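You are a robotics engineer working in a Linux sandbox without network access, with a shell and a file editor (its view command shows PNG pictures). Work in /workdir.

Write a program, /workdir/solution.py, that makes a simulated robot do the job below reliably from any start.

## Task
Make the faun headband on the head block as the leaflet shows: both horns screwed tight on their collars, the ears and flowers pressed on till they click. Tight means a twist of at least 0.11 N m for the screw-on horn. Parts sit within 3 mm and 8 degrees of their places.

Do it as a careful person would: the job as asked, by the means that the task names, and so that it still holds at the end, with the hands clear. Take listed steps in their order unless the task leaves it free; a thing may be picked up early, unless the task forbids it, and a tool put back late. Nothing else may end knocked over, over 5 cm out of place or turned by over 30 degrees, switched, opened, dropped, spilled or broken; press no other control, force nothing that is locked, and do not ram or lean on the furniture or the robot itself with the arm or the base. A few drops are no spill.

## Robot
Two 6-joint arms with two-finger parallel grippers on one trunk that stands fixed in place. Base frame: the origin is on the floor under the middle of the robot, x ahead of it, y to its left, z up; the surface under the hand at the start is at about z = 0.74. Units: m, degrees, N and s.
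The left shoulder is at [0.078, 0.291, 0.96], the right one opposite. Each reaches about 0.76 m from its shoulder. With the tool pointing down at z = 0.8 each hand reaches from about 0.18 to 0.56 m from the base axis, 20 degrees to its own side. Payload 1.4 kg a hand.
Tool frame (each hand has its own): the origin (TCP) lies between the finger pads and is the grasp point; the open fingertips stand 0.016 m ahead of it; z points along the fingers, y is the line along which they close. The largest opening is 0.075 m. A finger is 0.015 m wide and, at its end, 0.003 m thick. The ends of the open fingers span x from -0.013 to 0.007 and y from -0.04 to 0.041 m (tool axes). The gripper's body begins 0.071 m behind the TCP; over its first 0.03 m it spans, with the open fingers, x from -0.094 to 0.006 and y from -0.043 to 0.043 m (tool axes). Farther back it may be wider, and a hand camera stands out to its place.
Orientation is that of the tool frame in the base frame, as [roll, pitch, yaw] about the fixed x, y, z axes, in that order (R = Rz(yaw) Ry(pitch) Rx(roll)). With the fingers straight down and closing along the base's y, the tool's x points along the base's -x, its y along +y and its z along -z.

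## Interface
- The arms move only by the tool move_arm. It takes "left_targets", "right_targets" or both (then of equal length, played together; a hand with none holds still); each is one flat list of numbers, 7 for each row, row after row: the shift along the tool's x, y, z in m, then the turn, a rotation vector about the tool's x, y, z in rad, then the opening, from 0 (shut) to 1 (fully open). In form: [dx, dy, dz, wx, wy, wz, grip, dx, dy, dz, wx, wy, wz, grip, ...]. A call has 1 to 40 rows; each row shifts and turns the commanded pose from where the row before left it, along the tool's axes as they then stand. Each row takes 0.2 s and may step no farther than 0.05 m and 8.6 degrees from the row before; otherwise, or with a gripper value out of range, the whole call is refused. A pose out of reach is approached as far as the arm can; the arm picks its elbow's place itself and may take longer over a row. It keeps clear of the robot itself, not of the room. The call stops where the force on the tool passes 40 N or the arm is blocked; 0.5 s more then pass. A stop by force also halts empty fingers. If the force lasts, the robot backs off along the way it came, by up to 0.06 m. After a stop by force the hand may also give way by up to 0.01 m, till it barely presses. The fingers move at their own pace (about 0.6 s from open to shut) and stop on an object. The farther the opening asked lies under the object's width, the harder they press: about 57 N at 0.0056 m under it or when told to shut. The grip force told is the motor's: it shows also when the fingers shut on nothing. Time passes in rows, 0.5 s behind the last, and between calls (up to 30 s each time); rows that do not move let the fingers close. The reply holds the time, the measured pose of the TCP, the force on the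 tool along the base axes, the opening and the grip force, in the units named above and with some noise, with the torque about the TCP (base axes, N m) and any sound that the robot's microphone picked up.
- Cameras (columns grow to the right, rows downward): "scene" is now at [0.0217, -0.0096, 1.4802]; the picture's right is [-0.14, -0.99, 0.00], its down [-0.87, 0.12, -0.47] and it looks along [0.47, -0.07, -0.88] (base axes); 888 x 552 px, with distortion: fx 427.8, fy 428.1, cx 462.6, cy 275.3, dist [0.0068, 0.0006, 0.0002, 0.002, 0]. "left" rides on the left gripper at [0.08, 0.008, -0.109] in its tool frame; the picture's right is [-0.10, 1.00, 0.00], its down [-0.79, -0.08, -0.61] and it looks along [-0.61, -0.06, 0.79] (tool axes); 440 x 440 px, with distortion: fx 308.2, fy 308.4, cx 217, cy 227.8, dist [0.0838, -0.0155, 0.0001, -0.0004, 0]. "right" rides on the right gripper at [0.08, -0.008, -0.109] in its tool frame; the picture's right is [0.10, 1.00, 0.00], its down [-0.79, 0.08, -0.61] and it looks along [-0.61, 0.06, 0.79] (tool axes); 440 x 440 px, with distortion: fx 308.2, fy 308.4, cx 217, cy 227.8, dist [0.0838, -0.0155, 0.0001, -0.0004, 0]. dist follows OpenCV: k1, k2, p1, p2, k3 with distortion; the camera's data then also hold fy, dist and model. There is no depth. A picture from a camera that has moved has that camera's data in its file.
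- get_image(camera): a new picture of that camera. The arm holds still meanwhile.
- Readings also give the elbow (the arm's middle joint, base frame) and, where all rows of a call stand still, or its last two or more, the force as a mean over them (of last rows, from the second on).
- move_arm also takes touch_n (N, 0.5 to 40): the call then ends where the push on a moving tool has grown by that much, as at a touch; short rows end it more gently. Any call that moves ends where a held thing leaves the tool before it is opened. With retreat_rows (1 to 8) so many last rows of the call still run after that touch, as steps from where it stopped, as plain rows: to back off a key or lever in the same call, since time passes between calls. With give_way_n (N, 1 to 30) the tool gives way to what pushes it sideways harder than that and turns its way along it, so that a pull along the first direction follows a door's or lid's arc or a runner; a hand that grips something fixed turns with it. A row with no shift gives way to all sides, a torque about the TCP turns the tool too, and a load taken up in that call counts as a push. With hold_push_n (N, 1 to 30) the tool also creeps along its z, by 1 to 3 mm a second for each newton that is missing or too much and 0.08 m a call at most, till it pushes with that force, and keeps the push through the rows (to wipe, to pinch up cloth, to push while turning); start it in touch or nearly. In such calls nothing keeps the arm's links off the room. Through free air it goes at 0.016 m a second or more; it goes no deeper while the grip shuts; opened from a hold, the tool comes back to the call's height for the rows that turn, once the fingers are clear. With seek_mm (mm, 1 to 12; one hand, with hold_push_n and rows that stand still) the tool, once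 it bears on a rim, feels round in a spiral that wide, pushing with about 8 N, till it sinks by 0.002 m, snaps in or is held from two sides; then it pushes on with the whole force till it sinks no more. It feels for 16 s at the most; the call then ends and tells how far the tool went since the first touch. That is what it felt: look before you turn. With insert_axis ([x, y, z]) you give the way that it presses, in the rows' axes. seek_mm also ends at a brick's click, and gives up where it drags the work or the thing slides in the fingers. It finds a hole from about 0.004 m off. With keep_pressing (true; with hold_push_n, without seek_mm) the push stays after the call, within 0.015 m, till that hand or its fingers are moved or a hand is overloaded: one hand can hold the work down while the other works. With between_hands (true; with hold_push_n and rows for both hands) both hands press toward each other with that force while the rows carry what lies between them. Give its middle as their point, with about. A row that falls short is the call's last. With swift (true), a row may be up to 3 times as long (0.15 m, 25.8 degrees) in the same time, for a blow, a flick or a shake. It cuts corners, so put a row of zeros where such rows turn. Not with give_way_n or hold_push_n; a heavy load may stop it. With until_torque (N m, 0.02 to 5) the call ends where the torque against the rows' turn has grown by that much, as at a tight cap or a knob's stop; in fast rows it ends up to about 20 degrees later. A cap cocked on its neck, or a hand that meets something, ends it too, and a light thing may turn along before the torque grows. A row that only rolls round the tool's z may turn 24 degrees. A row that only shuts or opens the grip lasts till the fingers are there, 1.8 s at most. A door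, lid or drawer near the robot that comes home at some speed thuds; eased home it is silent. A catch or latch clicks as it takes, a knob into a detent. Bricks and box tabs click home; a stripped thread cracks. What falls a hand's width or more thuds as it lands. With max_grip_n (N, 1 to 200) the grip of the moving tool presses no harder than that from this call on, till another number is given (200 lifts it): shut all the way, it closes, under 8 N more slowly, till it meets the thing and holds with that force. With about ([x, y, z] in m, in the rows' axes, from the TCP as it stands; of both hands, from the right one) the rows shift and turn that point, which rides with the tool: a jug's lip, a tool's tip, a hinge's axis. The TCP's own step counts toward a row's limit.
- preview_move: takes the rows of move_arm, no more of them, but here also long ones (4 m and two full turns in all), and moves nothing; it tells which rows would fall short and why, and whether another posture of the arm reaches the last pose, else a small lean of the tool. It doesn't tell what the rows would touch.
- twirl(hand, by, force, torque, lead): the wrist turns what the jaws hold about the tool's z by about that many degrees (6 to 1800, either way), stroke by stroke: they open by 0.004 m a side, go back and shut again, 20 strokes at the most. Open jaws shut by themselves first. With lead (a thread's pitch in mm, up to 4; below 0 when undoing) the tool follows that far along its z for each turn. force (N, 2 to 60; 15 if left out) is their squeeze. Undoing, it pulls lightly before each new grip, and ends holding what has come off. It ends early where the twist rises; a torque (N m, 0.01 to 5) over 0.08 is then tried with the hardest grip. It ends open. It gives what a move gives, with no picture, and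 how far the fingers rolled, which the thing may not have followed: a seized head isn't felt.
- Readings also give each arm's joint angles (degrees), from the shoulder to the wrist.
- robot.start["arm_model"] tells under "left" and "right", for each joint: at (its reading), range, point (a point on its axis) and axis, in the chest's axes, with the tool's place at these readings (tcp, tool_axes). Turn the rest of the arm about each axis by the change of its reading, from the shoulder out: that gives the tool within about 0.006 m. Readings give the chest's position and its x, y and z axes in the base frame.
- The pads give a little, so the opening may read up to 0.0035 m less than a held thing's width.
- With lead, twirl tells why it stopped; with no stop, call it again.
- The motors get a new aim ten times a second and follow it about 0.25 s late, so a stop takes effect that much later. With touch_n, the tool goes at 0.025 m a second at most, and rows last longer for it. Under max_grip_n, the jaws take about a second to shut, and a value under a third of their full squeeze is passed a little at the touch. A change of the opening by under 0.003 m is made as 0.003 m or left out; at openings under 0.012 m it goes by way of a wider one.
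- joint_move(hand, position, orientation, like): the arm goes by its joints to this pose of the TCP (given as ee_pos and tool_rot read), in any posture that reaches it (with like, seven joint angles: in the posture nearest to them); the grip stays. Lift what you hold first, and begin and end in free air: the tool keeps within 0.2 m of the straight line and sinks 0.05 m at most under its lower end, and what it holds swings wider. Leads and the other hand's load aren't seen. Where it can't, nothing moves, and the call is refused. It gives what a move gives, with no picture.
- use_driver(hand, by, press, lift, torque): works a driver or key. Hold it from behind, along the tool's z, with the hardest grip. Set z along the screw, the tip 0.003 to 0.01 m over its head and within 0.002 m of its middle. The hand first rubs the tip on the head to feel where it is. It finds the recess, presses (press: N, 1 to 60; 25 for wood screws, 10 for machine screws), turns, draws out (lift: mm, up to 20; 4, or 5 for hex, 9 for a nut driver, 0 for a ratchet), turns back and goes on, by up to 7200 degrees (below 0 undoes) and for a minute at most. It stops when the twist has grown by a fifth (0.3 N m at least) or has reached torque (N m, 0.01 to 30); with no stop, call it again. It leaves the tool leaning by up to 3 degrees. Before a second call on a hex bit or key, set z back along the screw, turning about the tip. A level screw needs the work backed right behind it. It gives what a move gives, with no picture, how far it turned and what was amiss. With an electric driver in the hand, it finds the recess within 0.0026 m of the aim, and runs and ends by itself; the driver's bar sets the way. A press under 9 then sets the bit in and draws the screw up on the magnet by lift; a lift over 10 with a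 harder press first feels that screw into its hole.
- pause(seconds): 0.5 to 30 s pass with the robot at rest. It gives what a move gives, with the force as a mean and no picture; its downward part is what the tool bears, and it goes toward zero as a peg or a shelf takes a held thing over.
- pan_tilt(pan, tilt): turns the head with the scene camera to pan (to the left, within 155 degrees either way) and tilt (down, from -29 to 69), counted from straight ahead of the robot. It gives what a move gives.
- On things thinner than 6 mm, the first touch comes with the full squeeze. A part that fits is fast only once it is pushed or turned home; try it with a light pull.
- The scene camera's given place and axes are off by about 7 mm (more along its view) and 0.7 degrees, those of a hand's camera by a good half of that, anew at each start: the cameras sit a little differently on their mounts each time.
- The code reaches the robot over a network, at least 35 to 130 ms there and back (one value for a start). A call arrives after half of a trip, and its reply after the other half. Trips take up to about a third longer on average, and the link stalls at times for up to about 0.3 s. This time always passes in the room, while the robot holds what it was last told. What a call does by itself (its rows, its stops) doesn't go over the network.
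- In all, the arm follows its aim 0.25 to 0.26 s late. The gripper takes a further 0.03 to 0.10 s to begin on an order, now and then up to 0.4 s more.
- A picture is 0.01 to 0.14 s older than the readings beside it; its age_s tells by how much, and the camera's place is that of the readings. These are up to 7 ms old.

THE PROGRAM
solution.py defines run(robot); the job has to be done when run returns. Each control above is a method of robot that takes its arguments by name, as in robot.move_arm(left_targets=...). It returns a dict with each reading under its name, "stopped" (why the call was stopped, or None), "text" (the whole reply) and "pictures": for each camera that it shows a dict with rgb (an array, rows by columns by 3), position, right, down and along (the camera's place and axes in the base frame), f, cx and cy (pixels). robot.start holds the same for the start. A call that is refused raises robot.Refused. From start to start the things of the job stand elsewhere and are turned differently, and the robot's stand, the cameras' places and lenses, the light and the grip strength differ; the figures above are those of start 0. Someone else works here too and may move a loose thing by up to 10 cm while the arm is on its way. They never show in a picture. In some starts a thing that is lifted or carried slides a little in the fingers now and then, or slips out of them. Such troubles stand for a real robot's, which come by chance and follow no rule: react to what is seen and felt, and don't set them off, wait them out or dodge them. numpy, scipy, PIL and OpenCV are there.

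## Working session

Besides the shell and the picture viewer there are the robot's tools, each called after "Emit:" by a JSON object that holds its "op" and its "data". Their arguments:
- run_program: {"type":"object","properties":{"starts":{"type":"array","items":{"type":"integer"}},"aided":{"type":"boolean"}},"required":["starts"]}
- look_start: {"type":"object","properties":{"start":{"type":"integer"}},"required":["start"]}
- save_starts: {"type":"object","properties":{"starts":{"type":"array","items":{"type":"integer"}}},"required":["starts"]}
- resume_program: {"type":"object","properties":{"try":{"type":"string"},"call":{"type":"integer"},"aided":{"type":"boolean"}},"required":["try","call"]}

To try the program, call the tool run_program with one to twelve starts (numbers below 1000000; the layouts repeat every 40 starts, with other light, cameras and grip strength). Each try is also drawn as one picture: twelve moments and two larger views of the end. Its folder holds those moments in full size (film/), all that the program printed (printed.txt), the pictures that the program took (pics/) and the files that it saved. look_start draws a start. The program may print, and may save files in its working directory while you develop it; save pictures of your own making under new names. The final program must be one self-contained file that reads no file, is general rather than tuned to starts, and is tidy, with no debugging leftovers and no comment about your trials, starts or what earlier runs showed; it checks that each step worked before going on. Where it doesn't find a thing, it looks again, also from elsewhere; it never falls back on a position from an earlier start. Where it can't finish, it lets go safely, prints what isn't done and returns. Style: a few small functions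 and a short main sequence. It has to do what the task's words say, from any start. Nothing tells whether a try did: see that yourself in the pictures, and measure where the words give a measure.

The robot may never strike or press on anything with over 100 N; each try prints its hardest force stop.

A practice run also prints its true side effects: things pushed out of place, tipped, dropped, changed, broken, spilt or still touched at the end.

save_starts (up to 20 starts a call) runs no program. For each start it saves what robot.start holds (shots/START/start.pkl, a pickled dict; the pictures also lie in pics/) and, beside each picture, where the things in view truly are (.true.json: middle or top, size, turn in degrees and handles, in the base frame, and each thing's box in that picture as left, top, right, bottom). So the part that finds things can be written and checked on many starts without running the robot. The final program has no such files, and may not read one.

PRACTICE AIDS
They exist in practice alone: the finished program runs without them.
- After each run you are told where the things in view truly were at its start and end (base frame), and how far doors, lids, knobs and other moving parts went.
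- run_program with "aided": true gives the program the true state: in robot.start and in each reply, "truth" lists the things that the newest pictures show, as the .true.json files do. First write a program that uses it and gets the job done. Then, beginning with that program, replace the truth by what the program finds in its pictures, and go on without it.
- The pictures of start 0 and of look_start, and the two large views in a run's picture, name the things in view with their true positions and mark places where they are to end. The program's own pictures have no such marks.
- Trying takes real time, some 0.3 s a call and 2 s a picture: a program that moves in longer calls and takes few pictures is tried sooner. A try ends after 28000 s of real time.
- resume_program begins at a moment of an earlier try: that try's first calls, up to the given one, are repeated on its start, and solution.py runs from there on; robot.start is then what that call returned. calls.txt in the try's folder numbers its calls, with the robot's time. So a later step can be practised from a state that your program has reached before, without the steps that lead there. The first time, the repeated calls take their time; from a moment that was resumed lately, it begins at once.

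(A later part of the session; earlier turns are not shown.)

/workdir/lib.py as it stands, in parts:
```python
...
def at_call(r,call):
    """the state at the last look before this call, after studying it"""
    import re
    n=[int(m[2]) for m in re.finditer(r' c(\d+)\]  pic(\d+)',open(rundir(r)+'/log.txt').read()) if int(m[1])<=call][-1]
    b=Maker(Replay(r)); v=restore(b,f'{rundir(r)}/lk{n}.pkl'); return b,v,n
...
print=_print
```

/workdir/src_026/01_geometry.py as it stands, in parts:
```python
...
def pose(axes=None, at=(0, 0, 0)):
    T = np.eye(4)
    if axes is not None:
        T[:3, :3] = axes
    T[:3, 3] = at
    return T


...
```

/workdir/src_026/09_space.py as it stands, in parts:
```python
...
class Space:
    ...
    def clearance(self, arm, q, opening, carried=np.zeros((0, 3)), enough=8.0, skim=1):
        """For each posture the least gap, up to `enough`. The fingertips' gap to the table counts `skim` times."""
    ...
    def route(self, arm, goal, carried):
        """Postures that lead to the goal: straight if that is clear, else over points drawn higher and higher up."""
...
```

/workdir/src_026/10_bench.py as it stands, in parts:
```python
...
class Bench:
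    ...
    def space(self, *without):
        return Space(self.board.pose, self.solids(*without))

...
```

```bash
cd /workdir && cat src/09_space.py src/11_plan.py
```

```text
# ---------------------------------------------------------------- keeping clear

def finger_balls():
    """Balls that fill the finger on the tool's +y side: centre, radius and the side that it opens to."""
    for z, pitch in ((11, 4), (7, 4), (3, 5), (-2, 5), (-8, 6), (-15, 8), (-24, 10), (-35, 14), (-49, 18), (-65, 20)):
        far, inner, outer = (np.interp(z, FINGER[:, 0], column) for column in FINGER.T[1:])
        half = (outer - inner) / 2
        for x in np.linspace(far + half * 0.6, 7 - half * 0.6, int((7 - far - half) / pitch) + 2):
            yield x, inner + half, z, half * 1.2 + 0.2, 1


HAND_BALLS = np.array([*finger_balls(), *(np.array([*finger_balls()]) * (1, -1, 1, 1, -1)),
                       *[(x, y, -77, 24, 0) for x in (-78, -44, -8) for y in (-32, 0, 32)],
                       (-44, 0, -110, 42, 0), (-44, 0, -145, 46, 0), (-44, 0, -180, 48, 0),
                       (15, 0, -120, 20, 0), (48, 0, -120, 20, 0), (86, 0, -120, 30, 0)])


def hand_balls(opening):
    return HAND_BALLS[:, :3] + np.multiply.outer(opening, HAND_BALLS[:, 4:] * Y / 2)


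def downward(yaw, tilt, roll=0):
    """The tool pointing down, tilted forward, turned about the vertical, and rolled about the fingers."""
    return turn(Z, yaw) @ turn(Y, 180 - tilt) @ turn(Z, roll)


class Space:
    """Tells how far an arm and what it carries stay from the table, the things on it and what stands around it."""

    def __init__(self, board, solids):
        boxes = STAND, NEIGHBOURS, LEAFLET
        self.to_board, self.boxes = inverse(board), [(shape.points, inverse(T)) for shape, T in solids if shape in boxes]
        skins = [apply(T, (PEGS if shape is BOARD else shape).skin) for shape, T in solids if shape not in boxes]
        self.tree = cKDTree(np.vstack(skins))

    def gap(self, centres, radii, enough, skim):
        x, y, z = np.moveaxis(apply(self.to_board, centres), -1, 0)
        off_board = np.maximum(abs(x) - BOARD_HALF[0], abs(y) - BOARD_HALF[1])
        table = np.minimum(z + BOARD_THICK, np.hypot(z.clip(0), off_board.clip(0))) - radii
        far = np.linalg.norm(centres[..., :2], axis=-1) - MAST
        for corners, T in self.boxes:
            at = apply(T, centres)
            far = np.minimum(far, np.linalg.norm(at - at.clip(corners[0], corners[-1]), axis=-1) - 3)
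        gaps = np.minimum(table * np.where(radii < 5, skim, 1), far - radii).min(-1).clip(None, enough)
        open_ = gaps > -3
        for low, high in ((-9, 5), (5, 25), (25, 60)):
            some = (radii > low) & (radii <= high)
            if some.any() and open_.any():
                far = self.tree.query(centres[open_][:, some], distance_upper_bound=radii[some].max() + enough)[0]
                gaps[open_] = np.minimum(gaps[open_], (far - radii[some]).min(-1))
                open_ = gaps > -3
        return gaps

    def clearance(self, arm, q, opening, carried=np.zeros((0, 3)), enough=8.0, skim=1):
        """For each posture the least gap, up to `enough`. The fingertips' gap to the table counts `skim` times."""
        tools, joints, _ = chain(arm.base, q)
        limbs = [joints[:, k] + (joints[:, k + 1] - joints[:, k]) * share for k, share in
                 ((1, 0.5), (1, 0.75), (2, 0), (2, 0.25), (2, 0.5), (2, 0.75), (3, 0), (4, 0), (4, 0.8))]
        centres = np.concatenate([apply(tools, hand_balls(opening)), np.stack(limbs, 1), apply(tools, carried)], 1)
        gaps = self.gap(centres, np.r_[HAND_BALLS[:, 3], [50] * len(limbs), [0] * len(carried)], enough, skim)
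        near = (gaps > 0) & (tools[:, 0, 3] < 330)
        gaps[near] = np.minimum(gaps[near], arm.room(q[near], np.broadcast_to(opening, len(q))[near]))
        return gaps

    def route(self, arm, goal, carried):
        """Postures that lead to the goal: straight if that is clear, else over points drawn higher and higher up."""
        dice, ends = np.random.default_rng(0), np.array([arm.q, goal])
        slack = self.clearance(arm, ends, arm.opening, carried, 25)
        for care, boldness in itertools.product((1, 0.3, 0), np.linspace(0, 1, 100) ** 0.7):
            lifts, bends, inward = dice.integers(2, size=3)
            lifted = [shift(lifts * boldness * dice.normal(130 * Z, (35, 35, 60))) @ T for T in chain(arm.base, ends)[0]]
            middle = posture(arm.base, np.array(lifted))
            middle += (middle[::-1] - middle) * dice.uniform(0, 0.4 * inward, (2, 1))
            middle += np.radians(bends * boldness * dice.normal((0, -28, 0, 0, 0, 0), (12, 10, 18, 18, 12, 12), (2, 6)))
            corners = np.vstack([ends[0], middle.clip(LIMITS[:, 0] + 0.12, LIMITS[:, 1] - 0.12), ends[1]])
            path = np.vstack([np.linspace(a, b, int(np.degrees(abs(b - a)) @ (4, 4, 3, 2, 2, 1) / 12) + 2)[1:]
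                              for a, b in zip(corners, corners[1:])])
            tips = apply(chain(arm.base, np.vstack([ends, path]))[0], HAND_BALLS[[0, -1, -4], :3])
            from_ends = np.linalg.norm(tips[2:, None] - tips[:2], axis=-1).min(-1)
            wanted = np.minimum((slack - 1.5 + 0.15 * care * from_ends).min(1), 6 + 16 * care)
            if (self.clearance(arm, path, arm.opening, carried, 25) >= wanted).all():
                return path
        raise Trouble(f'the {arm.name} arm finds no clear way')


# ---------------------------------------------------------------- choosing grasps

Leg = namedtuple('Leg', 'arm grasp end where')


def apart(tools, tool):
    """How far the hand has to move between tool poses."""
    corners = box((-60, -40, -60), (20, 40, 0))
    return np.linalg.norm(apply(tools, corners) - apply(tool, corners), axis=-1).mean(-1)


class Planner:
    """Finds the cheapest chain of grasps that takes a part to its seat, by way of the table or the other hand."""

    def __init__(self, bench, part, grasps=None):
        self.bench, self.part, self.grasps = bench, part, grasps or part.kind.grasps
        self.space = bench.space(part, *bench.arms)

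    def costs(self, T, rise=LIFT, extra=0.0, space=None):
        """For each arm and grasp, the cost of taking or leaving the part at a pose."""
        tools = T @ self.grasps.tools
        costs = np.zeros((2, 1)) + self.grasps.risks + extra
        for tool in self.part.tried:
            costs += (6 - apart(tools, tool) / 15).clip(0)
        for arm, cost in zip(self.bench.arms, costs):
            slack, gaps = np.full(len(cost), 90.0), np.full(len(cost), 7.0)
            stops = [(np.eye(4), shift(-back * Z)) for back in (0, 12, BACK)] + [(shift(rise * Z), np.eye(4))]
            for up, back in stops:
                left = np.flatnonzero(cost < NEVER)
                q = posture(arm.base, up @ tools[left] @ back)
                slack[left] = np.minimum(slack[left], arm.slack(q))
                q, left = q[slack[left] > 2], left[slack[left] > 2]
                clear = (space or self.space).clearance(arm, q, self.grasps.widths[left] + SPARE, enough=7, skim=5)
                gaps[left] = np.minimum(gaps[left], clear)
                cost[(gaps < 0.3) | (slack <= 2)] = NEVER
            cost += 8 / (gaps.clip(0) + 0.7) + 150 / slack.clip(2) ** 2
        return costs

    def seats(self):
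        """The poses in which the part may be set on, and their costs. A horn needs room for its first turn."""
        part = self.part
        seats = [part.seat @ turn(Z, yaw) for yaw in (range(0, 360, 15) if part.kind.turns or part.shape is HORN else [0])]
        costs = np.array([self.costs(part.host.pose @ seat, part.stem + 15, self.grasps.fitting) for seat in seats])
        if part.shape is HORN:
            costs = np.maximum.reduce([np.roll(costs, k, 0) for k in range(3)])
            costs[1:] = NEVER
        return seats, costs

    def spots(self):
        """Two free points of the board on either side."""
        for side in (1, -1):
            spots = apply(self.bench.board.pose, [(x, y * side, 0) for x in range(-100, 41, 20) for y in range(140, 381, 20)])
            free = self.space.tree.query(spots)[0].clip(None, min(self.part.shape.radius, 70) + 15)
            inward = np.linalg.norm(spots[:, :2] - (370, 150 * side), axis=1)
            for _ in range(2):
                spot = spots[(free - inward / 15).argmax()]
                free[np.linalg.norm(spots - spot, axis=1) < 70] = 0
                yield spot

    def rests(self):
        """Poses in which the part may be set down and stays as it is set."""
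        part = self.part
        downs = [-Z, part.down] if part.shape is HORN else part.kind.downs[:part.kind.steady]
        for spot, down in itertools.product(self.spots(), downs):
            for T in part.kind.lying(down, spot, 30):
                feet = apply(inverse(self.bench.board.pose) @ T, part.shape.points)
                gap = self.space.tree.query(apply(T, part.shape.skin[::5]), distance_upper_bound=6)[0].min()
                if gap > 6 and (abs(feet[feet[:, 2] < 4, :2]) < BOARD_HALF - 3).all():
                    yield T

    def refuge(self):
        """The lowest pose in which a badly held part can be left on the board."""
        part, arm = self.part, self.part.parent
        turned = GAZES @ part.state
        centres, lowest = apply(turned, part.shape.centre), apply(turned, part.shape.points)[..., 2].min(1)
        turned[:, :3, 3] -= np.c_[centres[:, :2], lowest]
        places = np.concatenate([shift(spot) @ turned for spot in self.spots()])
        q = posture(arm.base, places @ inverse(part.state))
        free = (arm.slack(q) > 15) & (self.space.clearance(arm, q, arm.opening + SPARE) > 1)
        if not free.any():
            raise Trouble('it cannot be set down')
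        return places[free][apply(places[free], part.shape.centre)[:, 2].argmin()]

    def touch(self):
        """The arm and the grasp that suit the part best where it is."""
        costs = self.costs(self.part.pose, 10)
        if costs.min() == NEVER:
            raise Trouble('no hand reaches it')
        a, g = np.unravel_index(costs.argmin(), costs.shape)
        return self.bench.arms[a], self.grasps.tools[g], self.grasps.widths[g]

    def first_grasp(self):
        try:
            arm, g, *_ = self.plan()[0]
        except Trouble:
            if self.part.parent in self.bench.arms:
                raise
            return Planner(self.bench, self.part, self.part.kind.askew).touch()
        return arm, self.grasps.tools[g], self.grasps.widths[g]

    def meetings(self):
        """Poses in the air, over the board, in which the part may pass from hand to hand."""
        x, y, z = self.bench.board.pose[:3, 3]
        at = np.clip(x, 370, 440), y - np.copysign(130, y), z + 230
        return [pose(R, at - R @ self.part.shape.centre) for R in Rotation.random(250, random_state=0).as_matrix()]

    def regrasps(self, totals, stations):
        """For each station the costs after passing it, and for each grasp the one before."""
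        for T, costs, where in stations:
            arrive = totals + costs
            if where == 'table':
                yield arrive.min() + costs + 3, np.broadcast_to(arrive.argmin(), totals.shape), T, where
            for giver, cost in enumerate(arrive if where == 'air' else []):
                held = np.flatnonzero(cost < NEVER)
                if len(held):
                    passed = cost[held, None] + self.part.kind.crowding[held]
                    reached = passed.min(0) + costs + 8
                    reached[giver] = NEVER
                    yield reached, np.tile(held[passed.argmin(0)] + giver * len(cost), (2, 1)), T, where

    def beginnings(self, keep):
        """The costs of the first grasps: the present one if it is kept, else any new one."""
        part, holds = self.part, np.array([self.part.parent is arm for arm in self.bench.arms])
        if keep:
            grasp = (apart(self.grasps.tools, inverse(part.state)) + abs(self.grasps.widths - part.parent.opening)).argmin()
            self.grasps = self.grasps._replace(tools=self.grasps.tools.copy())
            self.grasps.tools[grasp] = inverse(part.state)
            return np.where(np.outer(holds, np.arange(len(self.grasps.tools)) == grasp), 0, NEVER)
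        if holds.any():
            return self.costs(part.pose, 0, np.where(holds, NEVER, 0)[:, None], self.bench.space(part, part.parent.other))
        return self.costs(part.pose)

    def plan(self, keep=False):
        """The legs of the best way."""
        arms, totals, (seats, endings) = self.bench.arms, self.beginnings(keep), self.seats()
        ways, best, stations = np.full(totals.shape, None), (NEVER, []), None
        for count in range(4):
            seat, a, g = np.unravel_index((totals + endings).argmin(), endings.shape)
            if totals[a, g] + endings[seat, a, g] < best[0]:
                best = totals[a, g] + endings[seat, a, g], [*(ways[a, g] or []), Leg(arms[a], g, seats[seat], 'seat')]
            if best[0] < endings.min() + 10 + 8 * count or count == 3:
                break
            stations = stations or [*[(T, self.costs(T), 'table') for T in self.rests()],
                                    *[(T, self.costs(T, 0), 'air') for T in self.meetings() if self.part.shape is not COLLAR]]
            before = ways.copy()
            for reached, source, T, where in list(self.regrasps(totals, stations)):
                for a, g in np.argwhere(reached < totals):
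                    came = np.unravel_index(source[a, g], totals.shape)
                    ways[a, g] = [*(before[came] or []), Leg(arms[came[0]], came[1], T, where)]
                totals = np.minimum(totals, reached)
        if not best[1]:
            raise Trouble('no grasp takes it to its seat')
        return best[1]
```

```bash
cd /workdir && cat src/10_bench.py
```

```text
# ---------------------------------------------------------------- looking and getting about

GAZES = np.array([downward(yaw, tilt, roll) for yaw in range(-120, 121, 15) for tilt in range(-30, 61, 15)
                  for roll in (-35, 0, 35)])


class Bench:
    """Both arms, the cameras and all that is known of the things in front of them."""

    def __init__(self, robot):
        self.robot, self.belief = robot, Belief()
        self.arms = [Arm(robot, self.belief, side) for side in ('left', 'right')]
        self.arms[0].other, self.arms[1].other = self.arms[::-1]
        self.scene = Camera(self.belief, None, np.eye(4), spread(0.6, 7), 'scene')
        self.board = Frame(self.belief, None, shift((430, 0, 749)), spread(0, 0), BOARD)
        self.head = Frame(self.belief, self.board, np.eye(4), spread((0.05, 0.05, 0.3), (0.3, 0.3, 0.1)), HEAD)
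        self.leaflet = Frame(self.belief, self.board, shift(500 * X), spread(0, 0), LEAFLET)
        self.parts = kit(self.head)
        self.band = self.parts[0]

    def solids(self, *without):
        things = [self.board, self.head, self.leaflet, *self.arms, *(part for part in self.parts if part.found)]
        links = [link for arm in self.arms if arm not in without for link in arm.links(arm.q)]
        fixed = [(STAND, np.eye(4)), (NEIGHBOURS, self.board.pose)]
        return [(thing.shape, thing.pose) for thing in things if thing not in without] + links + fixed

    def space(self, *without):
        return Space(self.board.pose, self.solids(*without))

    def held(self, arm):
        return next((part for part in self.parts if part.parent is arm), None)

    def idle(self):
        return [arm for arm in self.arms if not self.held(arm)]

    def go(self, arm, target, opening=None):
        """Takes the tool to a pose by a clear way, with the other arm parked unless it holds something."""
        if arm.other in self.idle():
            self.park(arm.other)
        part = self.held(arm)
        carried = apply(part.state, part.shape.skin[::len(part.shape.skin) // 150 + 1]) if part else np.zeros((0, 3))
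        space = self.space(arm, part)
        if opening is not None and space.clearance(arm, arm.q[None], opening)[0] > 5:
            arm.fingers(opening)
        arm.follow(space.route(arm, posture(arm.base, target), carried), 0.7 if part else 1.0)
        arm.aim_known = False
        if np.linalg.norm((arm.pose - target)[:3, 3]) > 25:
            raise Trouble(f'the {arm.name} arm fell short')
        if opening is not None:
            arm.fingers(opening)

    def park(self, arm):
        goal = np.radians([55 * arm.sign, 0, 90, 75, 0, 0])
        if abs(goal - arm.q).max() > 0.1:
            arm.follow(self.space(arm).route(arm, goal, np.zeros((0, 3))))

    def picture(self, camera):
        return self.robot.get_image(camera=camera.name)['pictures'][camera.name]

    def look(self, camera):
        return self.study(View(self.picture(camera), camera))

    def look_with_both(self):
        return [self.look(arm.camera) for arm in self.arms]

    def study(self, view):
        """Fits all that a picture shows. The view's `shares` tell how well each thing was met."""
        view.balance(self.solids())
        near = [part for part in self.parts if part.found and (view.camera is self.scene or np.linalg.norm(part.centre - view.eye) < 400)]
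        for thing in [self.head, self.board, *sorted(near, key=lambda part: part.parent is self.board)]:
            if thing.parent is self.board and thing is not self.head:
                thing.loosen(1, 0.3)
                self.bed(thing)
            least = 0.75 if thing.parent in self.arms else 0.65 if self.head in (thing, thing.parent) else 0.5
            share = view.fit(thing, self.solids(thing), least)
            if share is not None and share < least and least > 0.5:
                (thing.slide if thing.parent in self.arms else self.jostle)(1.5)
                share = view.fit(thing, self.solids(thing))
            if share is not None:
                view.shares[thing] = share
        return view

    def jostle(self, times=1):
        """Allows for the head block having given way to a touch, and the band within the play of its rests."""
        self.head.loosen(*times * np.array([(0.03, 0.03, 0.4), (0.3, 0.3, 0.02)]), np.zeros(3))
        if self.band.parent is self.head:
            self.band.loosen(*times * np.array([(0.4, 1.5, 0.5), (0.4, 0.4, 0.3)]), np.zeros(3))
            for k, play in ((0, 0.015), (2, 0.01), (3, 0.7), (4, 1.5), (5, 0.8)):
                self.belief.measure(self.band.slope_from(self.head)[k], -to_twist(self.band.offset)[k], play)

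    def bed(self, part):
        """Uses the fact that a part lying about touches the board or the table."""
        points = apply(part.state, part.shape.skin)
        heights = points[:, 2] + BOARD_THICK * (abs(points[:, :2]) > BOARD_HALF).any(1)
        k, up = heights.argmin(), part.state[2, :3]
        slope = np.r_[np.cross(part.shape.skin[k], up), up] @ part.slope_from(self.board)
        if abs(heights[k]) < 3:
            self.belief.measure(slope, -heights[k], 0.6)

    def viewpoint(self, arm, target, known=(), distance=(190, 240, 300, 370, 450), subject=None, busy=()):
        """The cheapest tool pose with a free sight of a point, from another side than the `known` eyes.

        It leaves room for the other arm to take the `busy` postures.
        """
        tools = np.concatenate([shift(target) @ GAZES @ shift(-apply(arm.camera.state, (0, -0.2 * far, far))) for far in distance])
        q = posture(arm.base, tools)
        tools, q = tools[arm.slack(q) > 8], q[arm.slack(q) > 8]
        for other in busy:
            roomy = distances(arm.spine(q), arm.other.spine(other[None])).min((1, 2)) > 175
            tools, q = tools[roomy], q[roomy]
        rays = apply(tools, arm.camera.state[:3, 3]) - target
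        cost = np.linalg.norm(rays, axis=1) / 40 + np.linalg.norm(q - arm.q, axis=1)
        cost -= 6 * unit(rays)[:, 2] * (target[2] < self.board.pose[2, 3] + 50)
        for eye in known:
            cost += 10 * (unit(rays) @ unit(eye - target)) ** 4
        space = Space(self.board.pose, self.solids(*self.idle()) + arm.other.solids(busy))
        solids = self.solids(*self.idle(), subject)
        for k in np.argsort(cost):
            eye, sight = target + rays[k], np.r_[np.eye(3), -np.eye(3)] * 6 - rays[k]
            if space.clearance(arm, q[k:k + 1], FULL_OPENING, enough=25)[0] >= 25:
                first = np.min([shape.hit(apply(inverse(T), eye), sight @ T[:3, :3])[0] for shape, T in solids], axis=0)
                if (first > 0.93).sum() >= 5:
                    return cost[k], tools[k]
        return NEVER, None

    def peer(self, target, known=(), arms=None, **options):
        """Looks at a point with the hand that suits best, or with the head if no hand has a free sight."""
        choices = [(*self.viewpoint(arm, target, known, **options), arm) for arm in arms or self.idle()]
        cost, tool, arm = min(choices, key=lambda choice: choice[0], default=(NEVER, None, None))
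        if cost == NEVER:
            return self.look(self.scene)
        with suppress(Trouble):
            self.go(arm, tool, FULL_OPENING)
        return self.look(arm.camera)

    def find_board(self):
        """Finds the head block, and with it the board, in the head camera's picture."""
        for tilt in (56, 48, 64):
            self.robot.pan_tilt(pan=0, tilt=tilt)
            picture = self.picture(self.scene)
            self.scene.state = camera_pose(picture)
            view, height, shifts = View(picture, self.scene), TABLE + BOARD_THICK + 90, lattice((60, 60, 0), 3)
            ahead, finds = (abs(view.plane(height)[..., :2] - (450, 0)) < 300).all(-1), []
            for pixel in view.blobs(['head'], ahead, 50, 4):
                at = view.at_height(pixel, height) - 90 * Z
                scores = view.match(HEAD, [shift(at)], shifts, np.zeros_like(ahead))[0]
                finds.append(Find(scores.max(), None, shift(at + shifts[scores.argmax()])))
            for find in best(finds, 4):
                self.board.put(None, find.pose, (0.1, 0.1, 1.5), (8, 8, 2))
                view.balance(self.solids())
                if all((view.fit(thing, self.solids(thing)) or 0) >= 0.5 for thing in (self.head, self.board)):
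                    return view
        raise Trouble('the head block is not in sight')

    def find_leaflet(self, view):
        """Finds the leaflet behind the board. If it is not made out, it counts as standing right at the board's edge."""
        def fit_from(at, least=NEVER):
            self.leaflet.put(self.board, self.board.pose @ shift(at) @ turn(Y, 27), (0.1, 1, 2.5), (8, 8, 0.5))
            return view.fit(self.leaflet, self.solids(self.leaflet), least) or 0
        if fit_from(max(lattice((30, 60, 0), 15) + (200, 0, -BOARD_THICK), key=fit_from), 0.5) < 0.5:
            fit_from((165, 0, -BOARD_THICK))

    def find_parts(self, view):
        """Searches a picture for the parts whose places are not known: first the band, which may hide others."""
        for parts in ([self.band], self.parts):
            views, finds = [view.keep(self.solids())], []
            for kind in dict.fromkeys(part.kind for part in parts if not part.found):
                rough = [best(guesses(views, kind, at, 0.7 * kind.shape.radius + 5), 2) for at in leads(views[0], self.board.pose, kind)]
                finds += [refine(views, self.board.pose, find) for find in best(sum(rough, []), 8)]
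            self.adopt([find._replace(score=find.score - 0.2 * find.kind.blunders_near(find.pose)) for find in finds])

    def adopt(self, finds):
        """Gives the best finds to the parts that are missing, one to a place. Twins get the seats on their sides."""
        for score, kind, T in best(finds, len(finds)):
            part = next((part for part in self.parts if part.kind is kind and not part.found), None)
            rivals = [other for other in self.parts if other.found and other.overlaps(kind.shape, T)]
            if part and score > max([CONVINCING, *(other.found for other in rivals)]):
                for other in rivals:
                    other.found = 0
                part.found, part.shape, part.down = score, kind.shape, -T[2, :3]
                part.put(self.board, T, 3, 2.5)
        for a, b in itertools.combinations([part for part in self.parts if part.found and part.parent is self.board], 2):
            if a.kind is b.kind and (a.centre - b.centre)[1] * a.seat[1, 3] < 0:
                a.seat, b.seat = b.seat, a.seat

    def inspect(self, part):
        """Finds out from two sides where a loose part lies, and whether it is not rather one that looks alike."""
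        at, views = part.centre, []
        for _ in range(2):
            views.append(self.peer(at, [view.eye for view in views], subject=part).keep(self.solids(part)))
        kinds = dict.fromkeys(other.kind for other in self.parts if not other.done and other.kind.resembles(part.kind))
        rough = [find for kind in kinds for find in guesses(views, kind, ground(self.board.pose, at), 15 + kind.shape.radius / 5)]
        find, = best([refine(views, self.board.pose, find) for find in [Find(0, part.kind, part.pose), *rough]], 1)
        part.found = 0
        if find.score > 2 * CONVINCING:
            min((other for other in self.parts if other.kind is find.kind and not other.done), key=lambda other: other.found).found = 0
        self.adopt([find])
        if not part.found:
            part.kind.blunders.append(at)
            raise Trouble('it is not where it was')

    def search(self, part):
        """Looks for a part with the head, then with the hands, and last among what has been taken for other parts."""
        for arm in self.arms:
            self.park(arm)
        view = self.look(self.scene)
        for other in self.parts:
            if other.parent is self.board and view.denies(other):
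                other.found = 0
        self.find_parts(view)
        for x, y in ((130, 0), (60, 130), (60, -130), (-150, 0), (100, 330), (100, -330), (-120, 300), (-120, -300)):
            if not part.found:
                self.find_parts(self.peer(apply(self.board.pose, (x, y, 15)), distance=(300, 370)))
        for other in sorted(self.parts, key=lambda other: not other.kind.resembles(part.kind)):
            if not part.found and other.found and other.parent is self.board:
                with suppress(Trouble):
                    self.inspect(other)
        if not part.found:
            raise Trouble('it is nowhere to be seen')

    def calibrate(self, arm):
        """Learns where the camera sits on the hand, then how far the joints are off, from views of the board."""
        for opening in (15, FULL_OPENING):
            arm.fingers(opening)
            View(self.picture(arm.camera), arm.camera).fit(arm, [])
        eyes = []
        for x, y, distance in ((0, 0, 400), (0, 60, 360), (0, 0, 300), (-60, 300, 300), (60, 220, 300), (0, 40, 260), (0, 0, 260)):
            target = apply(self.board.pose, (x, y * arm.sign, 170 if y < 100 else 30))
            eyes.append(self.peer(target, eyes[-2:], [arm], distance=[distance]).eye)

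    def survey(self):
        for arm in self.arms:
            arm.take_aim()
            arm.follow([np.r_[arm.q[0], np.radians([0, 90, 75]), arm.q[4:]]])
            self.park(arm)
        view = self.find_board()
        self.find_leaflet(view)
        self.find_parts(view)
        for arm in self.arms:
            self.calibrate(arm)
        nouns = [part.noun for part in self.parts]
        self.parts.sort(key=lambda part: (nouns.index(part.noun), -part.seat[1, 3]))
```

```bash
cd /workdir && ls runs | grep 026; for s in 5 7 11 14 15 16 17 19 20 21 22 23; do echo "== $s"; grep -h PRINT runs/026_start$s/log.txt | cut -c1-130 | awk '{k=$0; sub(/^\[[^]]*\]/,"",k); if(k!=p) print; p=k}'; done
```

```text
026_start11
026_start14
026_start15
026_start16
026_start17
026_start19
026_start20
026_start21
026_start22
026_start23
026_start5
026_start7
== 5
[2420.3 c1220] PRINT left ear: the fingers missed it ['grab', 'pinch']
[2724.7 c1341] PRINT left ear: it does not click ['poke']
[3800.0 c1820] PRINT The faun headband is made. []
== 7
[ 425.8 c175] PRINT left horn: the right arm was stopped in row 6 (right hand): the held thing left the tool; the commanded pose i
[1655.3 c633] PRINT left ear: the right arm was stopped in row 7 (right hand): the held thing left the tool; the commanded pose is
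[2356.0 c917] PRINT left daisy: it is not where it was ['grab', 'pinch']
[2366.1 c922] PRINT left daisy: it is not where it was ['inspect']
[2811.8 c1139] PRINT The faun headband is made. []
== 11
[2312.4 c921] PRINT left daisy: it is not where it was ['inspect']
[2836.2 c1162] PRINT right daisy: it does not go onto its pin ['carry', 'set_on', 'lower']
[2911.7 c1182] PRINT right daisy: the fingers missed it ['carry', 'grab', 'pinch']
[3428.3 c1447] PRINT sunflower: it does not go onto its pin ['carry', 'set_on', 'lower']
[3715.0 c1600] PRINT The faun headband is made. []
== 14
[3105.4 c1291] PRINT The faun headband is made. []
== 15
[2360.3 c936] PRINT right pink rose: no grasp takes it to its seat ['carry', 'grab', 'first_grasp', 'plan']
[2562.1 c973] PRINT right pink rose: the fingers missed it ['carry', 'grab', 'pinch']
[2597.0 c981] PRINT right pink rose: no grasp takes it to its seat ['carry', 'grab', 'first_grasp', 'plan']
[2701.7 c1003] PRINT right pink rose: the left arm cannot reach that far ['carry', 'grab', 'pinch', 'let_go', 'line']
[2739.6 c1012] PRINT right pink rose: no grasp takes it to its seat ['carry', 'grab', 'first_grasp', 'plan']
[2834.5 c1029] PRINT right pink rose: the fingers missed it ['carry', 'grab', 'pinch']
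[2951.5 c1061] PRINT right pink rose: no grasp takes it to its seat ['carry', 'grab', 'first_grasp', 'plan']
[3071.6 c1077] PRINT FAILED Trouble('the right pink rose could not be fitted') []
[3446.1 c1223] PRINT sunflower: no grasp takes it to its seat ['carry', 'grab', 'first_grasp', 'plan']
[3696.6 c1300] PRINT red rose: it is not where it was ['grab', 'pinch']
[3890.7 c1363] PRINT The faun headband is made. []
== 16
[ 419.4 c185] PRINT left horn: the right arm was stopped in row 9 (right hand): the held thing left the tool; the commanded pose i
[2140.2 c837] PRINT left ear: it does not click ['poke']
[2764.7 c1123] PRINT left daisy: it does not click ['poke']
[3500.7 c1470] PRINT The faun headband is made. []
== 17
[ 214.5 c88] PRINT left collar: it is not where it was ['inspect']
[1802.2 c774] PRINT left ear: it does not click ['poke']
[1921.0 c834] PRINT left ear: the fingers missed it ['grab', 'pinch']
[2394.3 c1023] PRINT right pink rose: the fingers missed it ['carry', 'grab', 'pinch']
[3029.9 c1292] PRINT The faun headband is made. []
== 19
[2696.8 c1145] PRINT red rose: it is not where it was ['grab', 'pinch']
[2709.8 c1150] PRINT red rose: it is not where it was ['inspect']
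[2815.4 c1206] PRINT The faun headband is made. []
== 20
[1682.0 c696] PRINT left ear: it is not where it was ['inspect']
[1844.5 c773] PRINT left ear: the right arm finds no clear way ['poke', 'go', 'park', 'route']
[1844.5 c773] PRINT FAILED Trouble('the left ear could not be fitted') []
[2653.0 c1146] PRINT right daisy: it does not go onto its pin ['carry', 'set_on', 'lower']
[2780.8 c1199] PRINT right daisy: it is not where it was ['inspect']
[2887.1 c1232] PRINT right daisy: it is nowhere to be seen ['search']
[3105.8 c1304] PRINT right daisy: it is not where it was ['inspect']
[3279.8 c1361] PRINT right daisy: it is nowhere to be seen ['search']
[3585.1 c1460] PRINT FAILED Trouble('the right daisy could not be fitted') []
[3767.3 c1552] PRINT The faun headband is made. []
== 21
[2275.5 c955] PRINT right daisy: it is not where it was ['inspect']
[2627.8 c1112] PRINT The faun headband is made. []
== 22
[ 249.9 c97] PRINT left collar: the fingers missed it ['grab', 'pinch']
[ 266.6 c104] PRINT left collar: no hand reaches it ['grab', 'first_grasp', 'touch']
[2640.7 c1026] PRINT left daisy: it does not click ['poke']
[3077.1 c1236] PRINT The faun headband is made. []
== 23
[3471.4 c1390] PRINT The faun headband is made. []
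```

```bash
cd /workdir && cat lg.sh lib.py | head -70; W=170 sh lg.sh 026_start20 740 776 "settle| force \[" | tail -40
```

```text
# lg.sh run fromcall tocall [pattern to drop]
d=$(ls -d /workdir/runs/$1* | head -1); awk -v a=$2 -v b=$3 '{if(match($0,/ c[0-9]+\]/)) c=substr($0,RSTART+2,RLENGTH-3)+0; if(c>=a&&c<=b) print}' $d/log.txt | grep -vE "${4:-settle}" | tr -s ' ' | cut -c1-${W:-200}
import glob,pickle,sys,time,os
exec(''.join(open(f).read() for f in sorted(glob.glob('/workdir/src/*.py')))+open('/workdir/devtail.py').read())
DEV.out='/workdir/v'
def rundir(r): return sorted(glob.glob('/workdir/runs/%s*'%r),key=len)[0]
def records(r):
    f=open(rundir(r)+'/rec.pkl','rb'); out=[]
    while True:
        try: out.append(pickle.load(f))
        except EOFError: return out
class Replay:
    Refused=RuntimeError
    def __init__(s,r,first=0): s.rec=records(r); s.start=s.rec[0]; s.k=first
    def __getattr__(s,name):
        def f(**kw):
            s.k+=1; n,k,r=s.rec[s.k]; assert n==name,(s.k,n,name); return r
        return f
def at_call(r,call):
    """the state at the last look before this call, after studying it"""
    import re
    n=[int(m[2]) for m in re.finditer(r' c(\d+)\]  pic(\d+)',open(rundir(r)+'/log.txt').read()) if int(m[1])<=call][-1]
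    b=Maker(Replay(r)); v=restore(b,f'{rundir(r)}/lk{n}.pkl'); return b,v,n
def named(b,name): return [p for p in b.parts if p.name==name][0]
print=_print
[1801.0 c743] pic196 left fix [ 0.1 0. 0.2 0.8 -0.2 -0.2] head:0.96 board:0.98 headband:0.87 Lcollar:0.84 Rcollar:0.59 Lhorn:0.74 Rhorn:0.88 Lear:0.83
[1804.5 c746] pic197 left fix [ 0. -0. -0. 0. 0. -0.] head:0.95 board:0.98 headband:0.89 Lcollar:0.84 Rcollar:0.72 Lhorn:0.86 Rhorn:0.92 Lear:0.84
[1804.5 c747] pic198 right fix [-0. -0. -0. -0.3 -0.2 0.1] head:0.89 board:0.86 headband:0.70 Lcollar:0.72 Lhorn:0.77 Lear:0.88
[1804.5 c747] off [ 0.1 -0.1 -0.1 -0.5 0.3 15.7]
[1814.2 c754] pic199 left fix [ 0. -0. -0. -0. 0. -0.] head:0.97 board:0.99 headband:0.88 Lcollar:0.84 Rcollar:0.72 Lhorn:0.83 Rhorn:0.90 Lear:0.75
[1814.2 c755] pic200 right fix [ 0. 0. -0.1 0.5 0.1 0.4] head:0.79 board:0.86 headband:0.69 Lcollar:0.70 Lhorn:0.77 Lear:0.92
[1814.2 c755] off [-1. 0.3 0. -0. -1.4 11.9]
[1822.5 c761] pic201 left fix [ 0. -0. -0. -0. -0. -0.] head:0.95 board:0.99 headband:0.88 Lcollar:0.84 Rcollar:0.68 Lhorn:0.83 Rhorn:0.94 Lear:0.84
[1822.5 c762] pic202 right fix [-0. -0. -0. -0.3 -0.1 -0. ] head:0.88 board:0.87 headband:0.72 Lcollar:0.77 Lhorn:0.85 Lear:0.87
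[1822.5 c762] off [ 0.3 -0.1 0.2 -0.8 0.5 12.9]
[1840.1 c767] pushed [-0.03 -0.59 -2.94] [ 0.94 0.3 -11.36] [ 0. -0.2 0.1] 
[1840.1 c768] pic203 left fix [ 0. -0. -0. -0. 0. -0.] head:0.97 board:0.98 headband:0.87 Lcollar:0.84 Rcollar:0.61 Lhorn:0.87 Rhorn:0.94 Lear:0.79
[1840.1 c769] pic204 right fix [ 0. 0. -0.1 0. -0.1 -0.1] head:0.85 board:0.81 headband:0.83 Lcollar:0.46 Lhorn:0.84 Lear:0.89
[1840.1 c769] off [-0.7 0.2 0.6 0.3 -0.1 2. ]
[1840.1 c769] LOWER left ear None [-0.7 0.2 0.6 0.3 -0.1 2. ] band [ 0.4 -0. -0.2 -0. -1. 0. ] head [-0.5 0.1 -0.1]
[1844.5 c772] pic205 left fix [ 0. -0. -0. -0. -0. 0.] head:0.96 board:0.98 headband:0.87 Lcollar:0.95 Rcollar:0.61 Lhorn:0.85 Rhorn:0.94 Lear:0.67
[1844.5 c773] pic206 right fix [-0.1 -0. -0.1 0.3 0.4 0.1] head:0.87 board:0.87 headband:0.83 Lcollar:0.75 Lhorn:0.81 Lear:0.78
[1844.5 c773] IS_HOME left ear True [-0.5 5.1 1.1 0.4 0.1 1.9] band [ 0.3 -0.1 -0.1 -0.1 -1. 0.1] head [-0.7 0.1 -0.1]
[1844.5 c773] TOUCH left ear left 0 [-0.68 0.7 -0.22 0.25 -0.07 -0.97]
[1844.5 c773] PRINT left ear: the right arm finds no clear way ['poke', 'go', 'park', 'route']
[1844.5 c773] TOUCH left ear left 0 [-0.68 0.7 -0.22 0.25 -0.07 -0.97]
[1844.5 c773] PRINT left ear: the right arm finds no clear way ['poke', 'go', 'park', 'route']
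[1844.5 c773] TOUCH left ear left 0 [-0.68 0.7 -0.22 0.25 -0.07 -0.97]
[1844.5 c773] PRINT left ear: the right arm finds no clear way ['poke', 'go', 'park', 'route']
[1844.5 c773] TOUCH left ear left 0 [-0.68 0.7 -0.22 0.25 -0.07 -0.97]
[1844.5 c773] PRINT left ear: the right arm finds no clear way ['poke', 'go', 'park', 'route']
[1844.5 c773] TOUCH left ear left 0 [-0.68 0.7 -0.22 0.25 -0.07 -0.97]
[1844.5 c773] PRINT left ear: the right arm finds no clear way ['poke', 'go', 'park', 'route']
[1844.5 c773] TOUCH left ear left 0 [-0.68 0.7 -0.22 0.25 -0.07 -0.97]
[1844.5 c773] PRINT left ear: the right arm finds no clear way ['poke', 'go', 'park', 'route']
[1844.5 c773] TOUCH left ear left 0 [-0.68 0.7 -0.22 0.25 -0.07 -0.97]
[1844.5 c773] PRINT left ear: the right arm finds no clear way ['poke', 'go', 'park', 'route']
[1844.5 c773] TOUCH left ear left 0 [-0.68 0.7 -0.22 0.25 -0.07 -0.97]
[1844.5 c773] PRINT left ear: the right arm finds no clear way ['poke', 'go', 'park', 'route']
[1844.5 c773] TOUCH left ear left 0 [-0.68 0.7 -0.22 0.25 -0.07 -0.97]
[1844.5 c773] PRINT left ear: the right arm finds no clear way ['poke', 'go', 'park', 'route']
[1844.5 c773] TOUCH left ear left 0 [-0.68 0.7 -0.22 0.25 -0.07 -0.97]
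[1844.5 c773] PRINT left ear: the right arm finds no clear way ['poke', 'go', 'park', 'route']
[1844.5 c773] PRINT FAILED Trouble('the left ear could not be fitted') []
[1844.5 c773] 
```

```bash
cd /workdir && export OMP_NUM_THREADS=1 && cat > q1.py <<'E'
exec(open('lib.py').read())
b,v,n=at_call('026_start20',773)
L,R=b.arms
print(np.degrees(L.q),np.degrees(R.q)); print(L.pose[:3,3],R.pose[:3,3],b.head.pose[:3,3])
for a in b.arms:
    sp=b.space(a); goal=np.radians([55*a.sign,0,90,75,0,0])
    print(a.name, sp.clearance(a,np.array([a.q,goal]),a.opening,enough=25))
    path=np.linspace(a.q,goal,20); print(sp.clearance(a,path,a.opening,enough=25))
    try: print(len(sp.route(a,goal,np.zeros((0,3)))))
    except Trouble as e: print(e)
print(L.joints,R.joints)
E
python q1.py; cat om.py | head -20; ls runs/026_start20 | grep -v -E '^(lk|o[0-9]|ck)'
```

```text
[  0.57  22.74  75.73  73.24  28.84 -71.41] [ 66.22  73.66  59.33 -38.08  65.69 -55.35]
[ 449.28  187.27 1027.14] [454.35 182.5  876.71] [488.61  69.22 745.93]
left [25. 25.]
[25. 25. 25. 25. 25. 25. 25. 25. 25. 25. 25. 25. 25. 25. 25. 25. 25. 25. 25. 25.]
42
right [22.73 25.  ]
[ 22.73  -3.57 -22.59 -11.51 -18.98 -12.42  25.    25.    25.    25.    25.    25.    25.    25.    25.    25.    25.    25.    25.    25.  ]
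the right arm finds no clear way
[[  60.    300.1   959.9 ]
 [  80.    300.3   959.9 ]
 [ 182.05  301.32 1203.38]
 [ 433.2   303.82 1226.64]
 [ 513.15  304.62 1163.42]
 [ 443.89  303.93 1153.32]] [[  60.   -299.9   959.9 ]
 [  68.06 -281.6   959.9 ]
 [ 170.21  -49.77 1034.18]
 [ 258.97  151.67  911.01]
 [ 291.15  224.72  974.41]
 [ 288.73  219.23  904.67]]
import sys,cv2,glob,os
from mont import mont
d=sorted(glob.glob('/workdir/runs/%s*'%sys.argv[1]),key=len)[0]; cols=int(sys.argv[2]); n=int(sys.argv[3]); ims=[]
for a in sys.argv[4:]:
    lo,hi=a.split('-') if '-' in a else (a,a)
    for k in range(int(lo),int(hi)+1):
        for f in glob.glob(f'{d}/o{k:03d}*.jpg')[:1]:
            i=cv2.imread(f)
            if os.environ.get('CROP') and i.shape[0]==880: x0,y0,x1,y1=map(int,os.environ['CROP'].split(',')); i=i[y0:y1,x0:x1]
            i=cv2.resize(i,(n,n*i.shape[0]//i.shape[1]),interpolation=cv2.INTER_AREA); cv2.putText(i,str(k),(4,14),0,0.5,(0,255,255),1); ims.append(i)
mont(ims,cols)
calls.txt
film
film.png
log.txt
pics
printed.txt
rec.pkl
solution.py
tones.pkl
```

```bash
cd /workdir && export OMP_NUM_THREADS=1 && cat e1.py; python e1.py '026*' | cut -c1-250
```

```text
import glob,re,sys
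for d in sorted(glob.glob('runs/%s'%sys.argv[1])):
    out=[];on=False
    for l in open(d+'/log.txt'):
        l=re.sub(r' +',' ',l.strip()).replace('[ ','[')
        m=re.search(r'(LOWER|IS_HOME|TOUCH|PRESS|CHECKPOINT) (left|right) ear (.*)',l)
        if m:
            s=m[3].split('band')[0]
            if m[1]=='LOWER': out=[m[2][0]]; on=True
            if m[1]=='IS_HOME': out.append('H'+s[s.index('['):])
            if m[1]=='TOUCH': v=s[s.index('[')+1:-1].split(); out.append('y(%s %s %s) z(%s %s %s)'%tuple(v))
            if m[1]=='CHECKPOINT': print(d[5:8],d[14:],*out); on=False
        elif on and 'pushed' in l: out.append('*' if 'snap' in l else '.')
026 11 l H[-0.8 6.3 0.3 0. -0.2 2.6]  y(-0.47 0.85 -0.22) z(0.22 -0.13 -0.97) . . . * H[1.4 2. -1.7 -0.9 0.2 1.2] 
026 11 r H[-0.6 0.7 1.7 0.3 -0. 1.6]  y(0.68 0.68 0.26) z(0.18 0.18 -0.97) . * H[-0.9 -0. 3. -0.6 0.2 0.9] 
026 14 l H[0. 5.7 0.8 -0.1 0. 2.5]  y(-0.68 0.68 -0.26) z(0.18 -0.18 -0.97) . . . * H[2.9 1.4 -0.1 -0.8 0.2 0.5] 
026 14 r H[0.2 0.6 0.9 -0. -0.3 1.7]  y(0.68 0.68 0.26) z(0.18 0.18 -0.97) . * H[-1.3 1. 1.8 -0. 0.1 0.2] 
026 15 l H[-1. 4.5 0.3 -0.4 -0.1 2.2]  y(-0.47 0.85 -0.22) z(0.22 -0.13 -0.97) . . . * H[0.4 0.8 2.1 -0.4 0.3 0.2] 
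026 15 r H[0.3 0.5 1.1 0.1 -0.3 1.5]  y(0.68 0.68 0.26) z(0.18 0.18 -0.97) . * H[-0.4 0.6 1.4 -0.3 -0. 0.4] 
026 16 l H[-0.1 5.5 1.7 0.2 -0.6 2.2]  y(-0.68 0.7 -0.22) z(0.25 -0.07 -0.97) . . . . . . H[0.2 5.2 1.7 0.2 -0.3 1.8]  y(0.95 -0.19 0.25) z(0.13 -0.48 -0.87) . . . . . * H[0.5 1.8 -4.2 -0.1 0.1 1.7] 
026 16 r H[0.8 0.6 1.4 -0.8 -0.5 0.2] 
026 17 l H[-0.2 4.8 1.3 -0.3 0. 2.4]  y(-0.68 0.7 -0.22) z(0.25 -0.07 -0.97) . . . . . . H[-1. 5.1 1.2 0. -0.3 2. ]  y(0.68 -0.68 0.26) z(0.18 -0.18 -0.97) . . . . . . H[-2.5 5.9 0.5 0.5 -0.3 3.1]  y(0.27 0.94 -0.22) z(0.07 -0.25 -0.97) . . . . . . H
026 17 r H[0.2 0.7 -0. -0. -0.3 1.9]  y(0.48 0.84 0.26) z(0.13 0.22 -0.97) . * H[-0.8 0.6 0.2 -0.4 -0.2 0.9] 
026 19 l H[0.8 -2. -0.4 -0.1 0.3 1.9]  y(-0.68 0.68 -0.26) z(0.18 -0.18 -0.97) . * H[-0.7 -1. 3. -0.2 0.1 0.4] 
026 19 r H[-1.4 0.4 1.1 0. -0.4 1.7]  y(0.68 0.68 0.26) z(0.18 0.18 -0.97) . * H[-0.5 0.3 1.8 -0.6 0.1 0.8] 
026 20 r H[0.3 -0. 2.3 -1.4 -0.3 1.9]  y(0.68 0.68 0.26) z(0.18 0.18 -0.97) . * H[-1.1 0.2 -0.5 -0.4 0.1 0.7] 
026 21 l H[0.8 5.1 2. -0.1 -0.6 1.7]  y(-0.68 0.7 -0.22) z(0.25 -0.07 -0.97) . . . * H[0.9 1.5 -1. -0.6 0. 0.8] 
026 21 r H[0.3 0.5 1.6 0. -0.3 1.5]  y(0.68 0.68 0.26) z(0.18 0.18 -0.97) . * H[-0.5 0.4 3.3 -0.6 0. 0.7] 
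026 22 l H[0.4 5.8 0.8 0.1 -0.2 1.8]  y(-0.68 0.7 -0.22) z(0.25 -0.07 -0.97) . . . * H[1. 2.2 -0.9 -0.6 0.3 0.7] 
026 22 r H[-2.3 -0. -0.3 0.2 -0.6 1.9]  y(0.68 0.7 0.22) z(0.25 0.07 -0.97) . * H[-0.3 0.4 -0.9 -0.8 -0.2 0.5] 
026 23 l H[0.9 5.6 1.1 -0.2 -0.6 2. ]  y(-0.68 0.7 -0.22) z(0.25 -0.07 -0.97) . * H[1.3 3.2 0.3 -0.4 -0.5 0.8] 
026 23 r H[-1.1 0.6 0.2 -0.3 -1. 1.7]  y(0.48 0.84 0.26) z(0.13 0.22 -0.97) . * H[-0.6 0.4 -0.4 -0.4 -0.2 0.5] 
026 5 l H[1.1 2.2 0.2 -0.1 0.6 3.6]  y(-0.68 0.7 -0.22) z(0.25 -0.07 -0.97) . . . . . . H[-1.1 3.6 1.8 0.1 0.2 2.3]  y(0.97 0.26 0.) z(0.13 -0.48 -0.87) . . . . . . H[0.6 6. 0.9 -0.5 0. 2.5]  y(-0.61 -0.61 -0.5) z(0.35 0.35 -0.87) . * H[1.5 5.4 0. 0.
026 5 r H[0.6 0.3 -1.2 -0.5 -0.6 1.4]  y(0.48 0.84 0.26) z(0.13 0.22 -0.97) . * H[-0.7 2. 5.4 -0.7 -0.1 1. ] 
026 7 l H[1.1 5.7 1.1 0.2 -0.2 2.4]  y(-0.68 0.7 -0.22) z(0.25 -0.07 -0.97) . * H[0.8 2.4 -0.2 -0.4 -0.2 0.8] 
026 7 r H[-0.3 0.3 0.9 0.5 -0.1 1.5]  y(0.68 -0.68 0.26) z(0.18 -0.18 -0.97) . * H[-1.9 0.1 4.4 1.2 0.3 1.2] 
```

```bash
cd /workdir && export OMP_NUM_THREADS=1 && python e1.py '025*' | cut -c1-220; grep -n -A16 "def ear_shape" src/04_models.py; grep -n "LEAF\|EAR_PEG" src/04_models.py
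```

```text
025 0 l H[-1.8 6.3 -0.2 0.7 -0. 2.5]  y(-0.68 0.7 -0.22) z(0.25 -0.07 -0.97) * H[0.9 2.2 -0.3 -0.5 -0.2 0.6] 
025 0 r H[-1.5 -0. 0.1 0.6 0.3 1.8]  y(0.68 0.7 0.22) z(0.25 0.07 -0.97) * H[-0.3 0.3 -0.3 -0.5 0. 0.7] 
025 1 l H[-0.3 5.3 1.2 -0. -0.1 2.2]  y(-0.68 0.68 -0.26) z(0.18 -0.18 -0.97) . . . . H[0.4 5.4 1.2 -0. -0.3 2.2] 
025 1 r H[-0.8 0.4 0.1 0.5 -0.1 1.7]  y(0.68 0.68 0.26) z(0.18 0.18 -0.97) * H[-0.8 0.3 0.9 -0.5 -0. 0.8] 
025 10 l H[0.9 5.3 1.2 -0.4 -0.2 2.3]  y(-0.68 0.68 -0.26) z(0.18 -0.18 -0.97) * H[2.6 1.8 1.8 -0.5 -0.1 0.5] 
025 10 r H[0.4 0.4 1.1 -0.2 0.3 1.3]  y(0.68 0.68 0.26) z(0.18 0.18 -0.97) H[2. 0.6 0.1 -0.6 0.1 0.1] 
025 12 l H[-0.3 5.5 0.2 -0. 0. 2.3]  y(-0.68 0.7 -0.22) z(0.25 -0.07 -0.97) * H[0.5 1.9 -0.2 -0.4 -0.1 0.4] 
025 12 r H[0.2 0.6 -0.3 0.3 -0.1 1.5]  y(0.68 0.68 0.26) z(0.18 0.18 -0.97) * H[-0.8 0.4 0.5 -0.4 0. 0.8] 
025 13 l H[-0.1 5.9 0.8 0. -0.4 2.3]  y(-0.68 0.7 -0.22) z(0.25 -0.07 -0.97) * H[0.7 2.5 -0.2 -0.6 -0.2 1. ] 
025 13 r H[-1.1 0.4 -0.1 -0.5 -0. 1.8]  y(0.68 0.68 0.26) z(0.18 0.18 -0.97) * H[-0.7 0.6 0.4 -0.6 -0. 1. ] 
025 18 l H[-0.5 5.9 1.3 -0.7 -0.2 2.5]  y(-0.68 0.7 -0.22) z(0.25 -0.07 -0.97) * H[0.3 2.1 -0.2 -0.6 -0. 1. ] 
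025 18 r H[-2.8 0.2 0.2 0.9 -0.8 2. ]  y(0.68 0.7 0.22) z(0.25 0.07 -0.97) * H[-0.6 0.2 -1. -0.5 -0.1 1. ] 
025 2 l H[-0.9 2.6 -0.4 0. 1.7 3.9]  y(-0.68 0.7 -0.22) z(0.25 -0.07 -0.97) * H[-0. 0.8 0.3 -0.4 -0. 0.8] 
025 2 r H[-0.6 0.4 0.8 0.3 -0.2 1.5]  y(0.68 0.68 0.26) z(0.18 0.18 -0.97) * H[-0.4 0.2 2.3 -0.5 0. 0.7] 
025 3 l H[-0.1 5.9 0.3 -0.1 -0.5 1.9]  y(-0.68 0.7 -0.22) z(0.25 -0.07 -0.97) . . . . H[-0.6 5.2 1.1 0.3 -0. 1.5] 
025 3 r H[-2.4 0.4 -0.2 0.5 -0.3 1.4]  y(0.68 -0.68 0.26) z(0.18 -0.18 -0.97) * H[-1.9 -0. 1.5 0.9 0.3 1. ] 
025 4 l H[-0.1 6. 0.5 0.4 -0.2 2.5]  y(-0.68 0.7 -0.22) z(0.25 -0.07 -0.97) * H[0.8 2.7 -0. -0.5 -0.2 1. ] 
025 4 r H[-0.2 0.5 1. -0.2 -0.1 1.5]  y(0.68 0.68 0.26) z(0.18 0.18 -0.97) * H[-0.7 0.8 2. -0.5 -0.1 0.7] 
025 5 r H[-0.5 0.5 -0.4 0.2 -0.7 1.6]  y(0.48 0.84 0.26) z(0.13 0.22 -0.97) * H[-0.7 1.2 2.5 -0.4 -0. 0.6] 
025 6 l H[-0.8 4.6 0.3 -0.2 -0.3 2.4]  y(-0.68 0.68 -0.26) z(0.18 -0.18 -0.97) * H[-0.5 1.9 0.2 -0.3 -0.3 0.8] 
025 6 r H[-0.3 0.7 2.3 0.4 -0.3 1.4]  y(0.68 0.68 0.26) z(0.18 0.18 -0.97) * H[-0.7 0.5 2.7 -0.4 -0.2 0.7] 
025 9 l H[0.8 0.7 -0.1 -0.1 0.5 2.5]  y(-0.68 0.7 -0.22) z(0.25 -0.07 -0.97) * H[0. 0.3 0.5 -0.5 0.2 0.9] 
025 9 r H[0.7 0.3 0.3 -0.1 -0.5 1.6]  y(0.68 0.68 0.26) z(0.18 0.18 -0.97) * H[0.1 0.1 0.7 -0.6 -0. 0.8] 
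88:def ear_shape(side):
89-    widths = (3.4, 8.2, 13.2, 16.8, 18.5, 17.6, 14.6, 10.2, 5.8, 1)
90-    leaf = lathe(zip(widths, (0, 4, 10, 18, 27, 36, 45, 54, 61, 67.1)), sides=16) * (0.3, 1, 1)
91-    lining = (leaf - 32 * Z) * (0.6, 0.72, 0.75) + (-2.7, 0, 32)
92-    return Shape([('ear', lathe([(8.5, 0), (8.5, 18), (5, 22.1)])), ('ear', apply(LEAF, leaf) * (1, side, 1)),
93-                  ('lining', apply(LEAF, lining) * (1, side, 1))], blends=True)
94-
95-
96-def flower_shape(bloom, colour, heart=None):
97-    pieces = [('green', lathe([(6.2, 0), (6.8, 9.5)])), ('green', lathe([(6.8, 9.5), bloom[0]])), (colour, lathe(bloom))]
98-    return Shape(pieces + [(heart, lathe([(3.8, -1), (3.8, 0.1)], bloom[-1][1] * Z))] * bool(heart))
99-
100-
101-# Along a finger: tool z, its far edge in tool x, and its inner and outer face.
102-FINGER = np.array([(-74, -92, 1.2, 26), (-58, -92, 1.2, 25), (-44, -57.4, 0.9, 19.5), (-29, -37.8, 0.6, 13.3),
103-                   (-14, -27.5, 0.3, 7.1), (12.6, -4.9, -0.3, 2.45)])
104-
30:STUD, EAR_PEG, CROWN = np.array([0, 41.1, 113.4]), np.array([0, 86.0, 65.3]), np.array([0, 0, 117.7])
69:             ('brown', box((-8.8, 66, 60.3), (8.8, 95, 65.3))), ('steel', post(EAR_PEG, 3.3, 11))]
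92:    return Shape([('ear', lathe([(8.5, 0), (8.5, 18), (5, 22.1)])), ('ear', apply(LEAF, leaf) * (1, side, 1)),
93:                  ('lining', apply(LEAF, lining) * (1, side, 1))], blends=True)
114:LEAF = shift((1.1, 6.6, 16.2)) @ turn(X, -62.3)
122:LEAFLET = Shape([('white', box((0, -210, 0), (3, 210, 299)))], 8)
```

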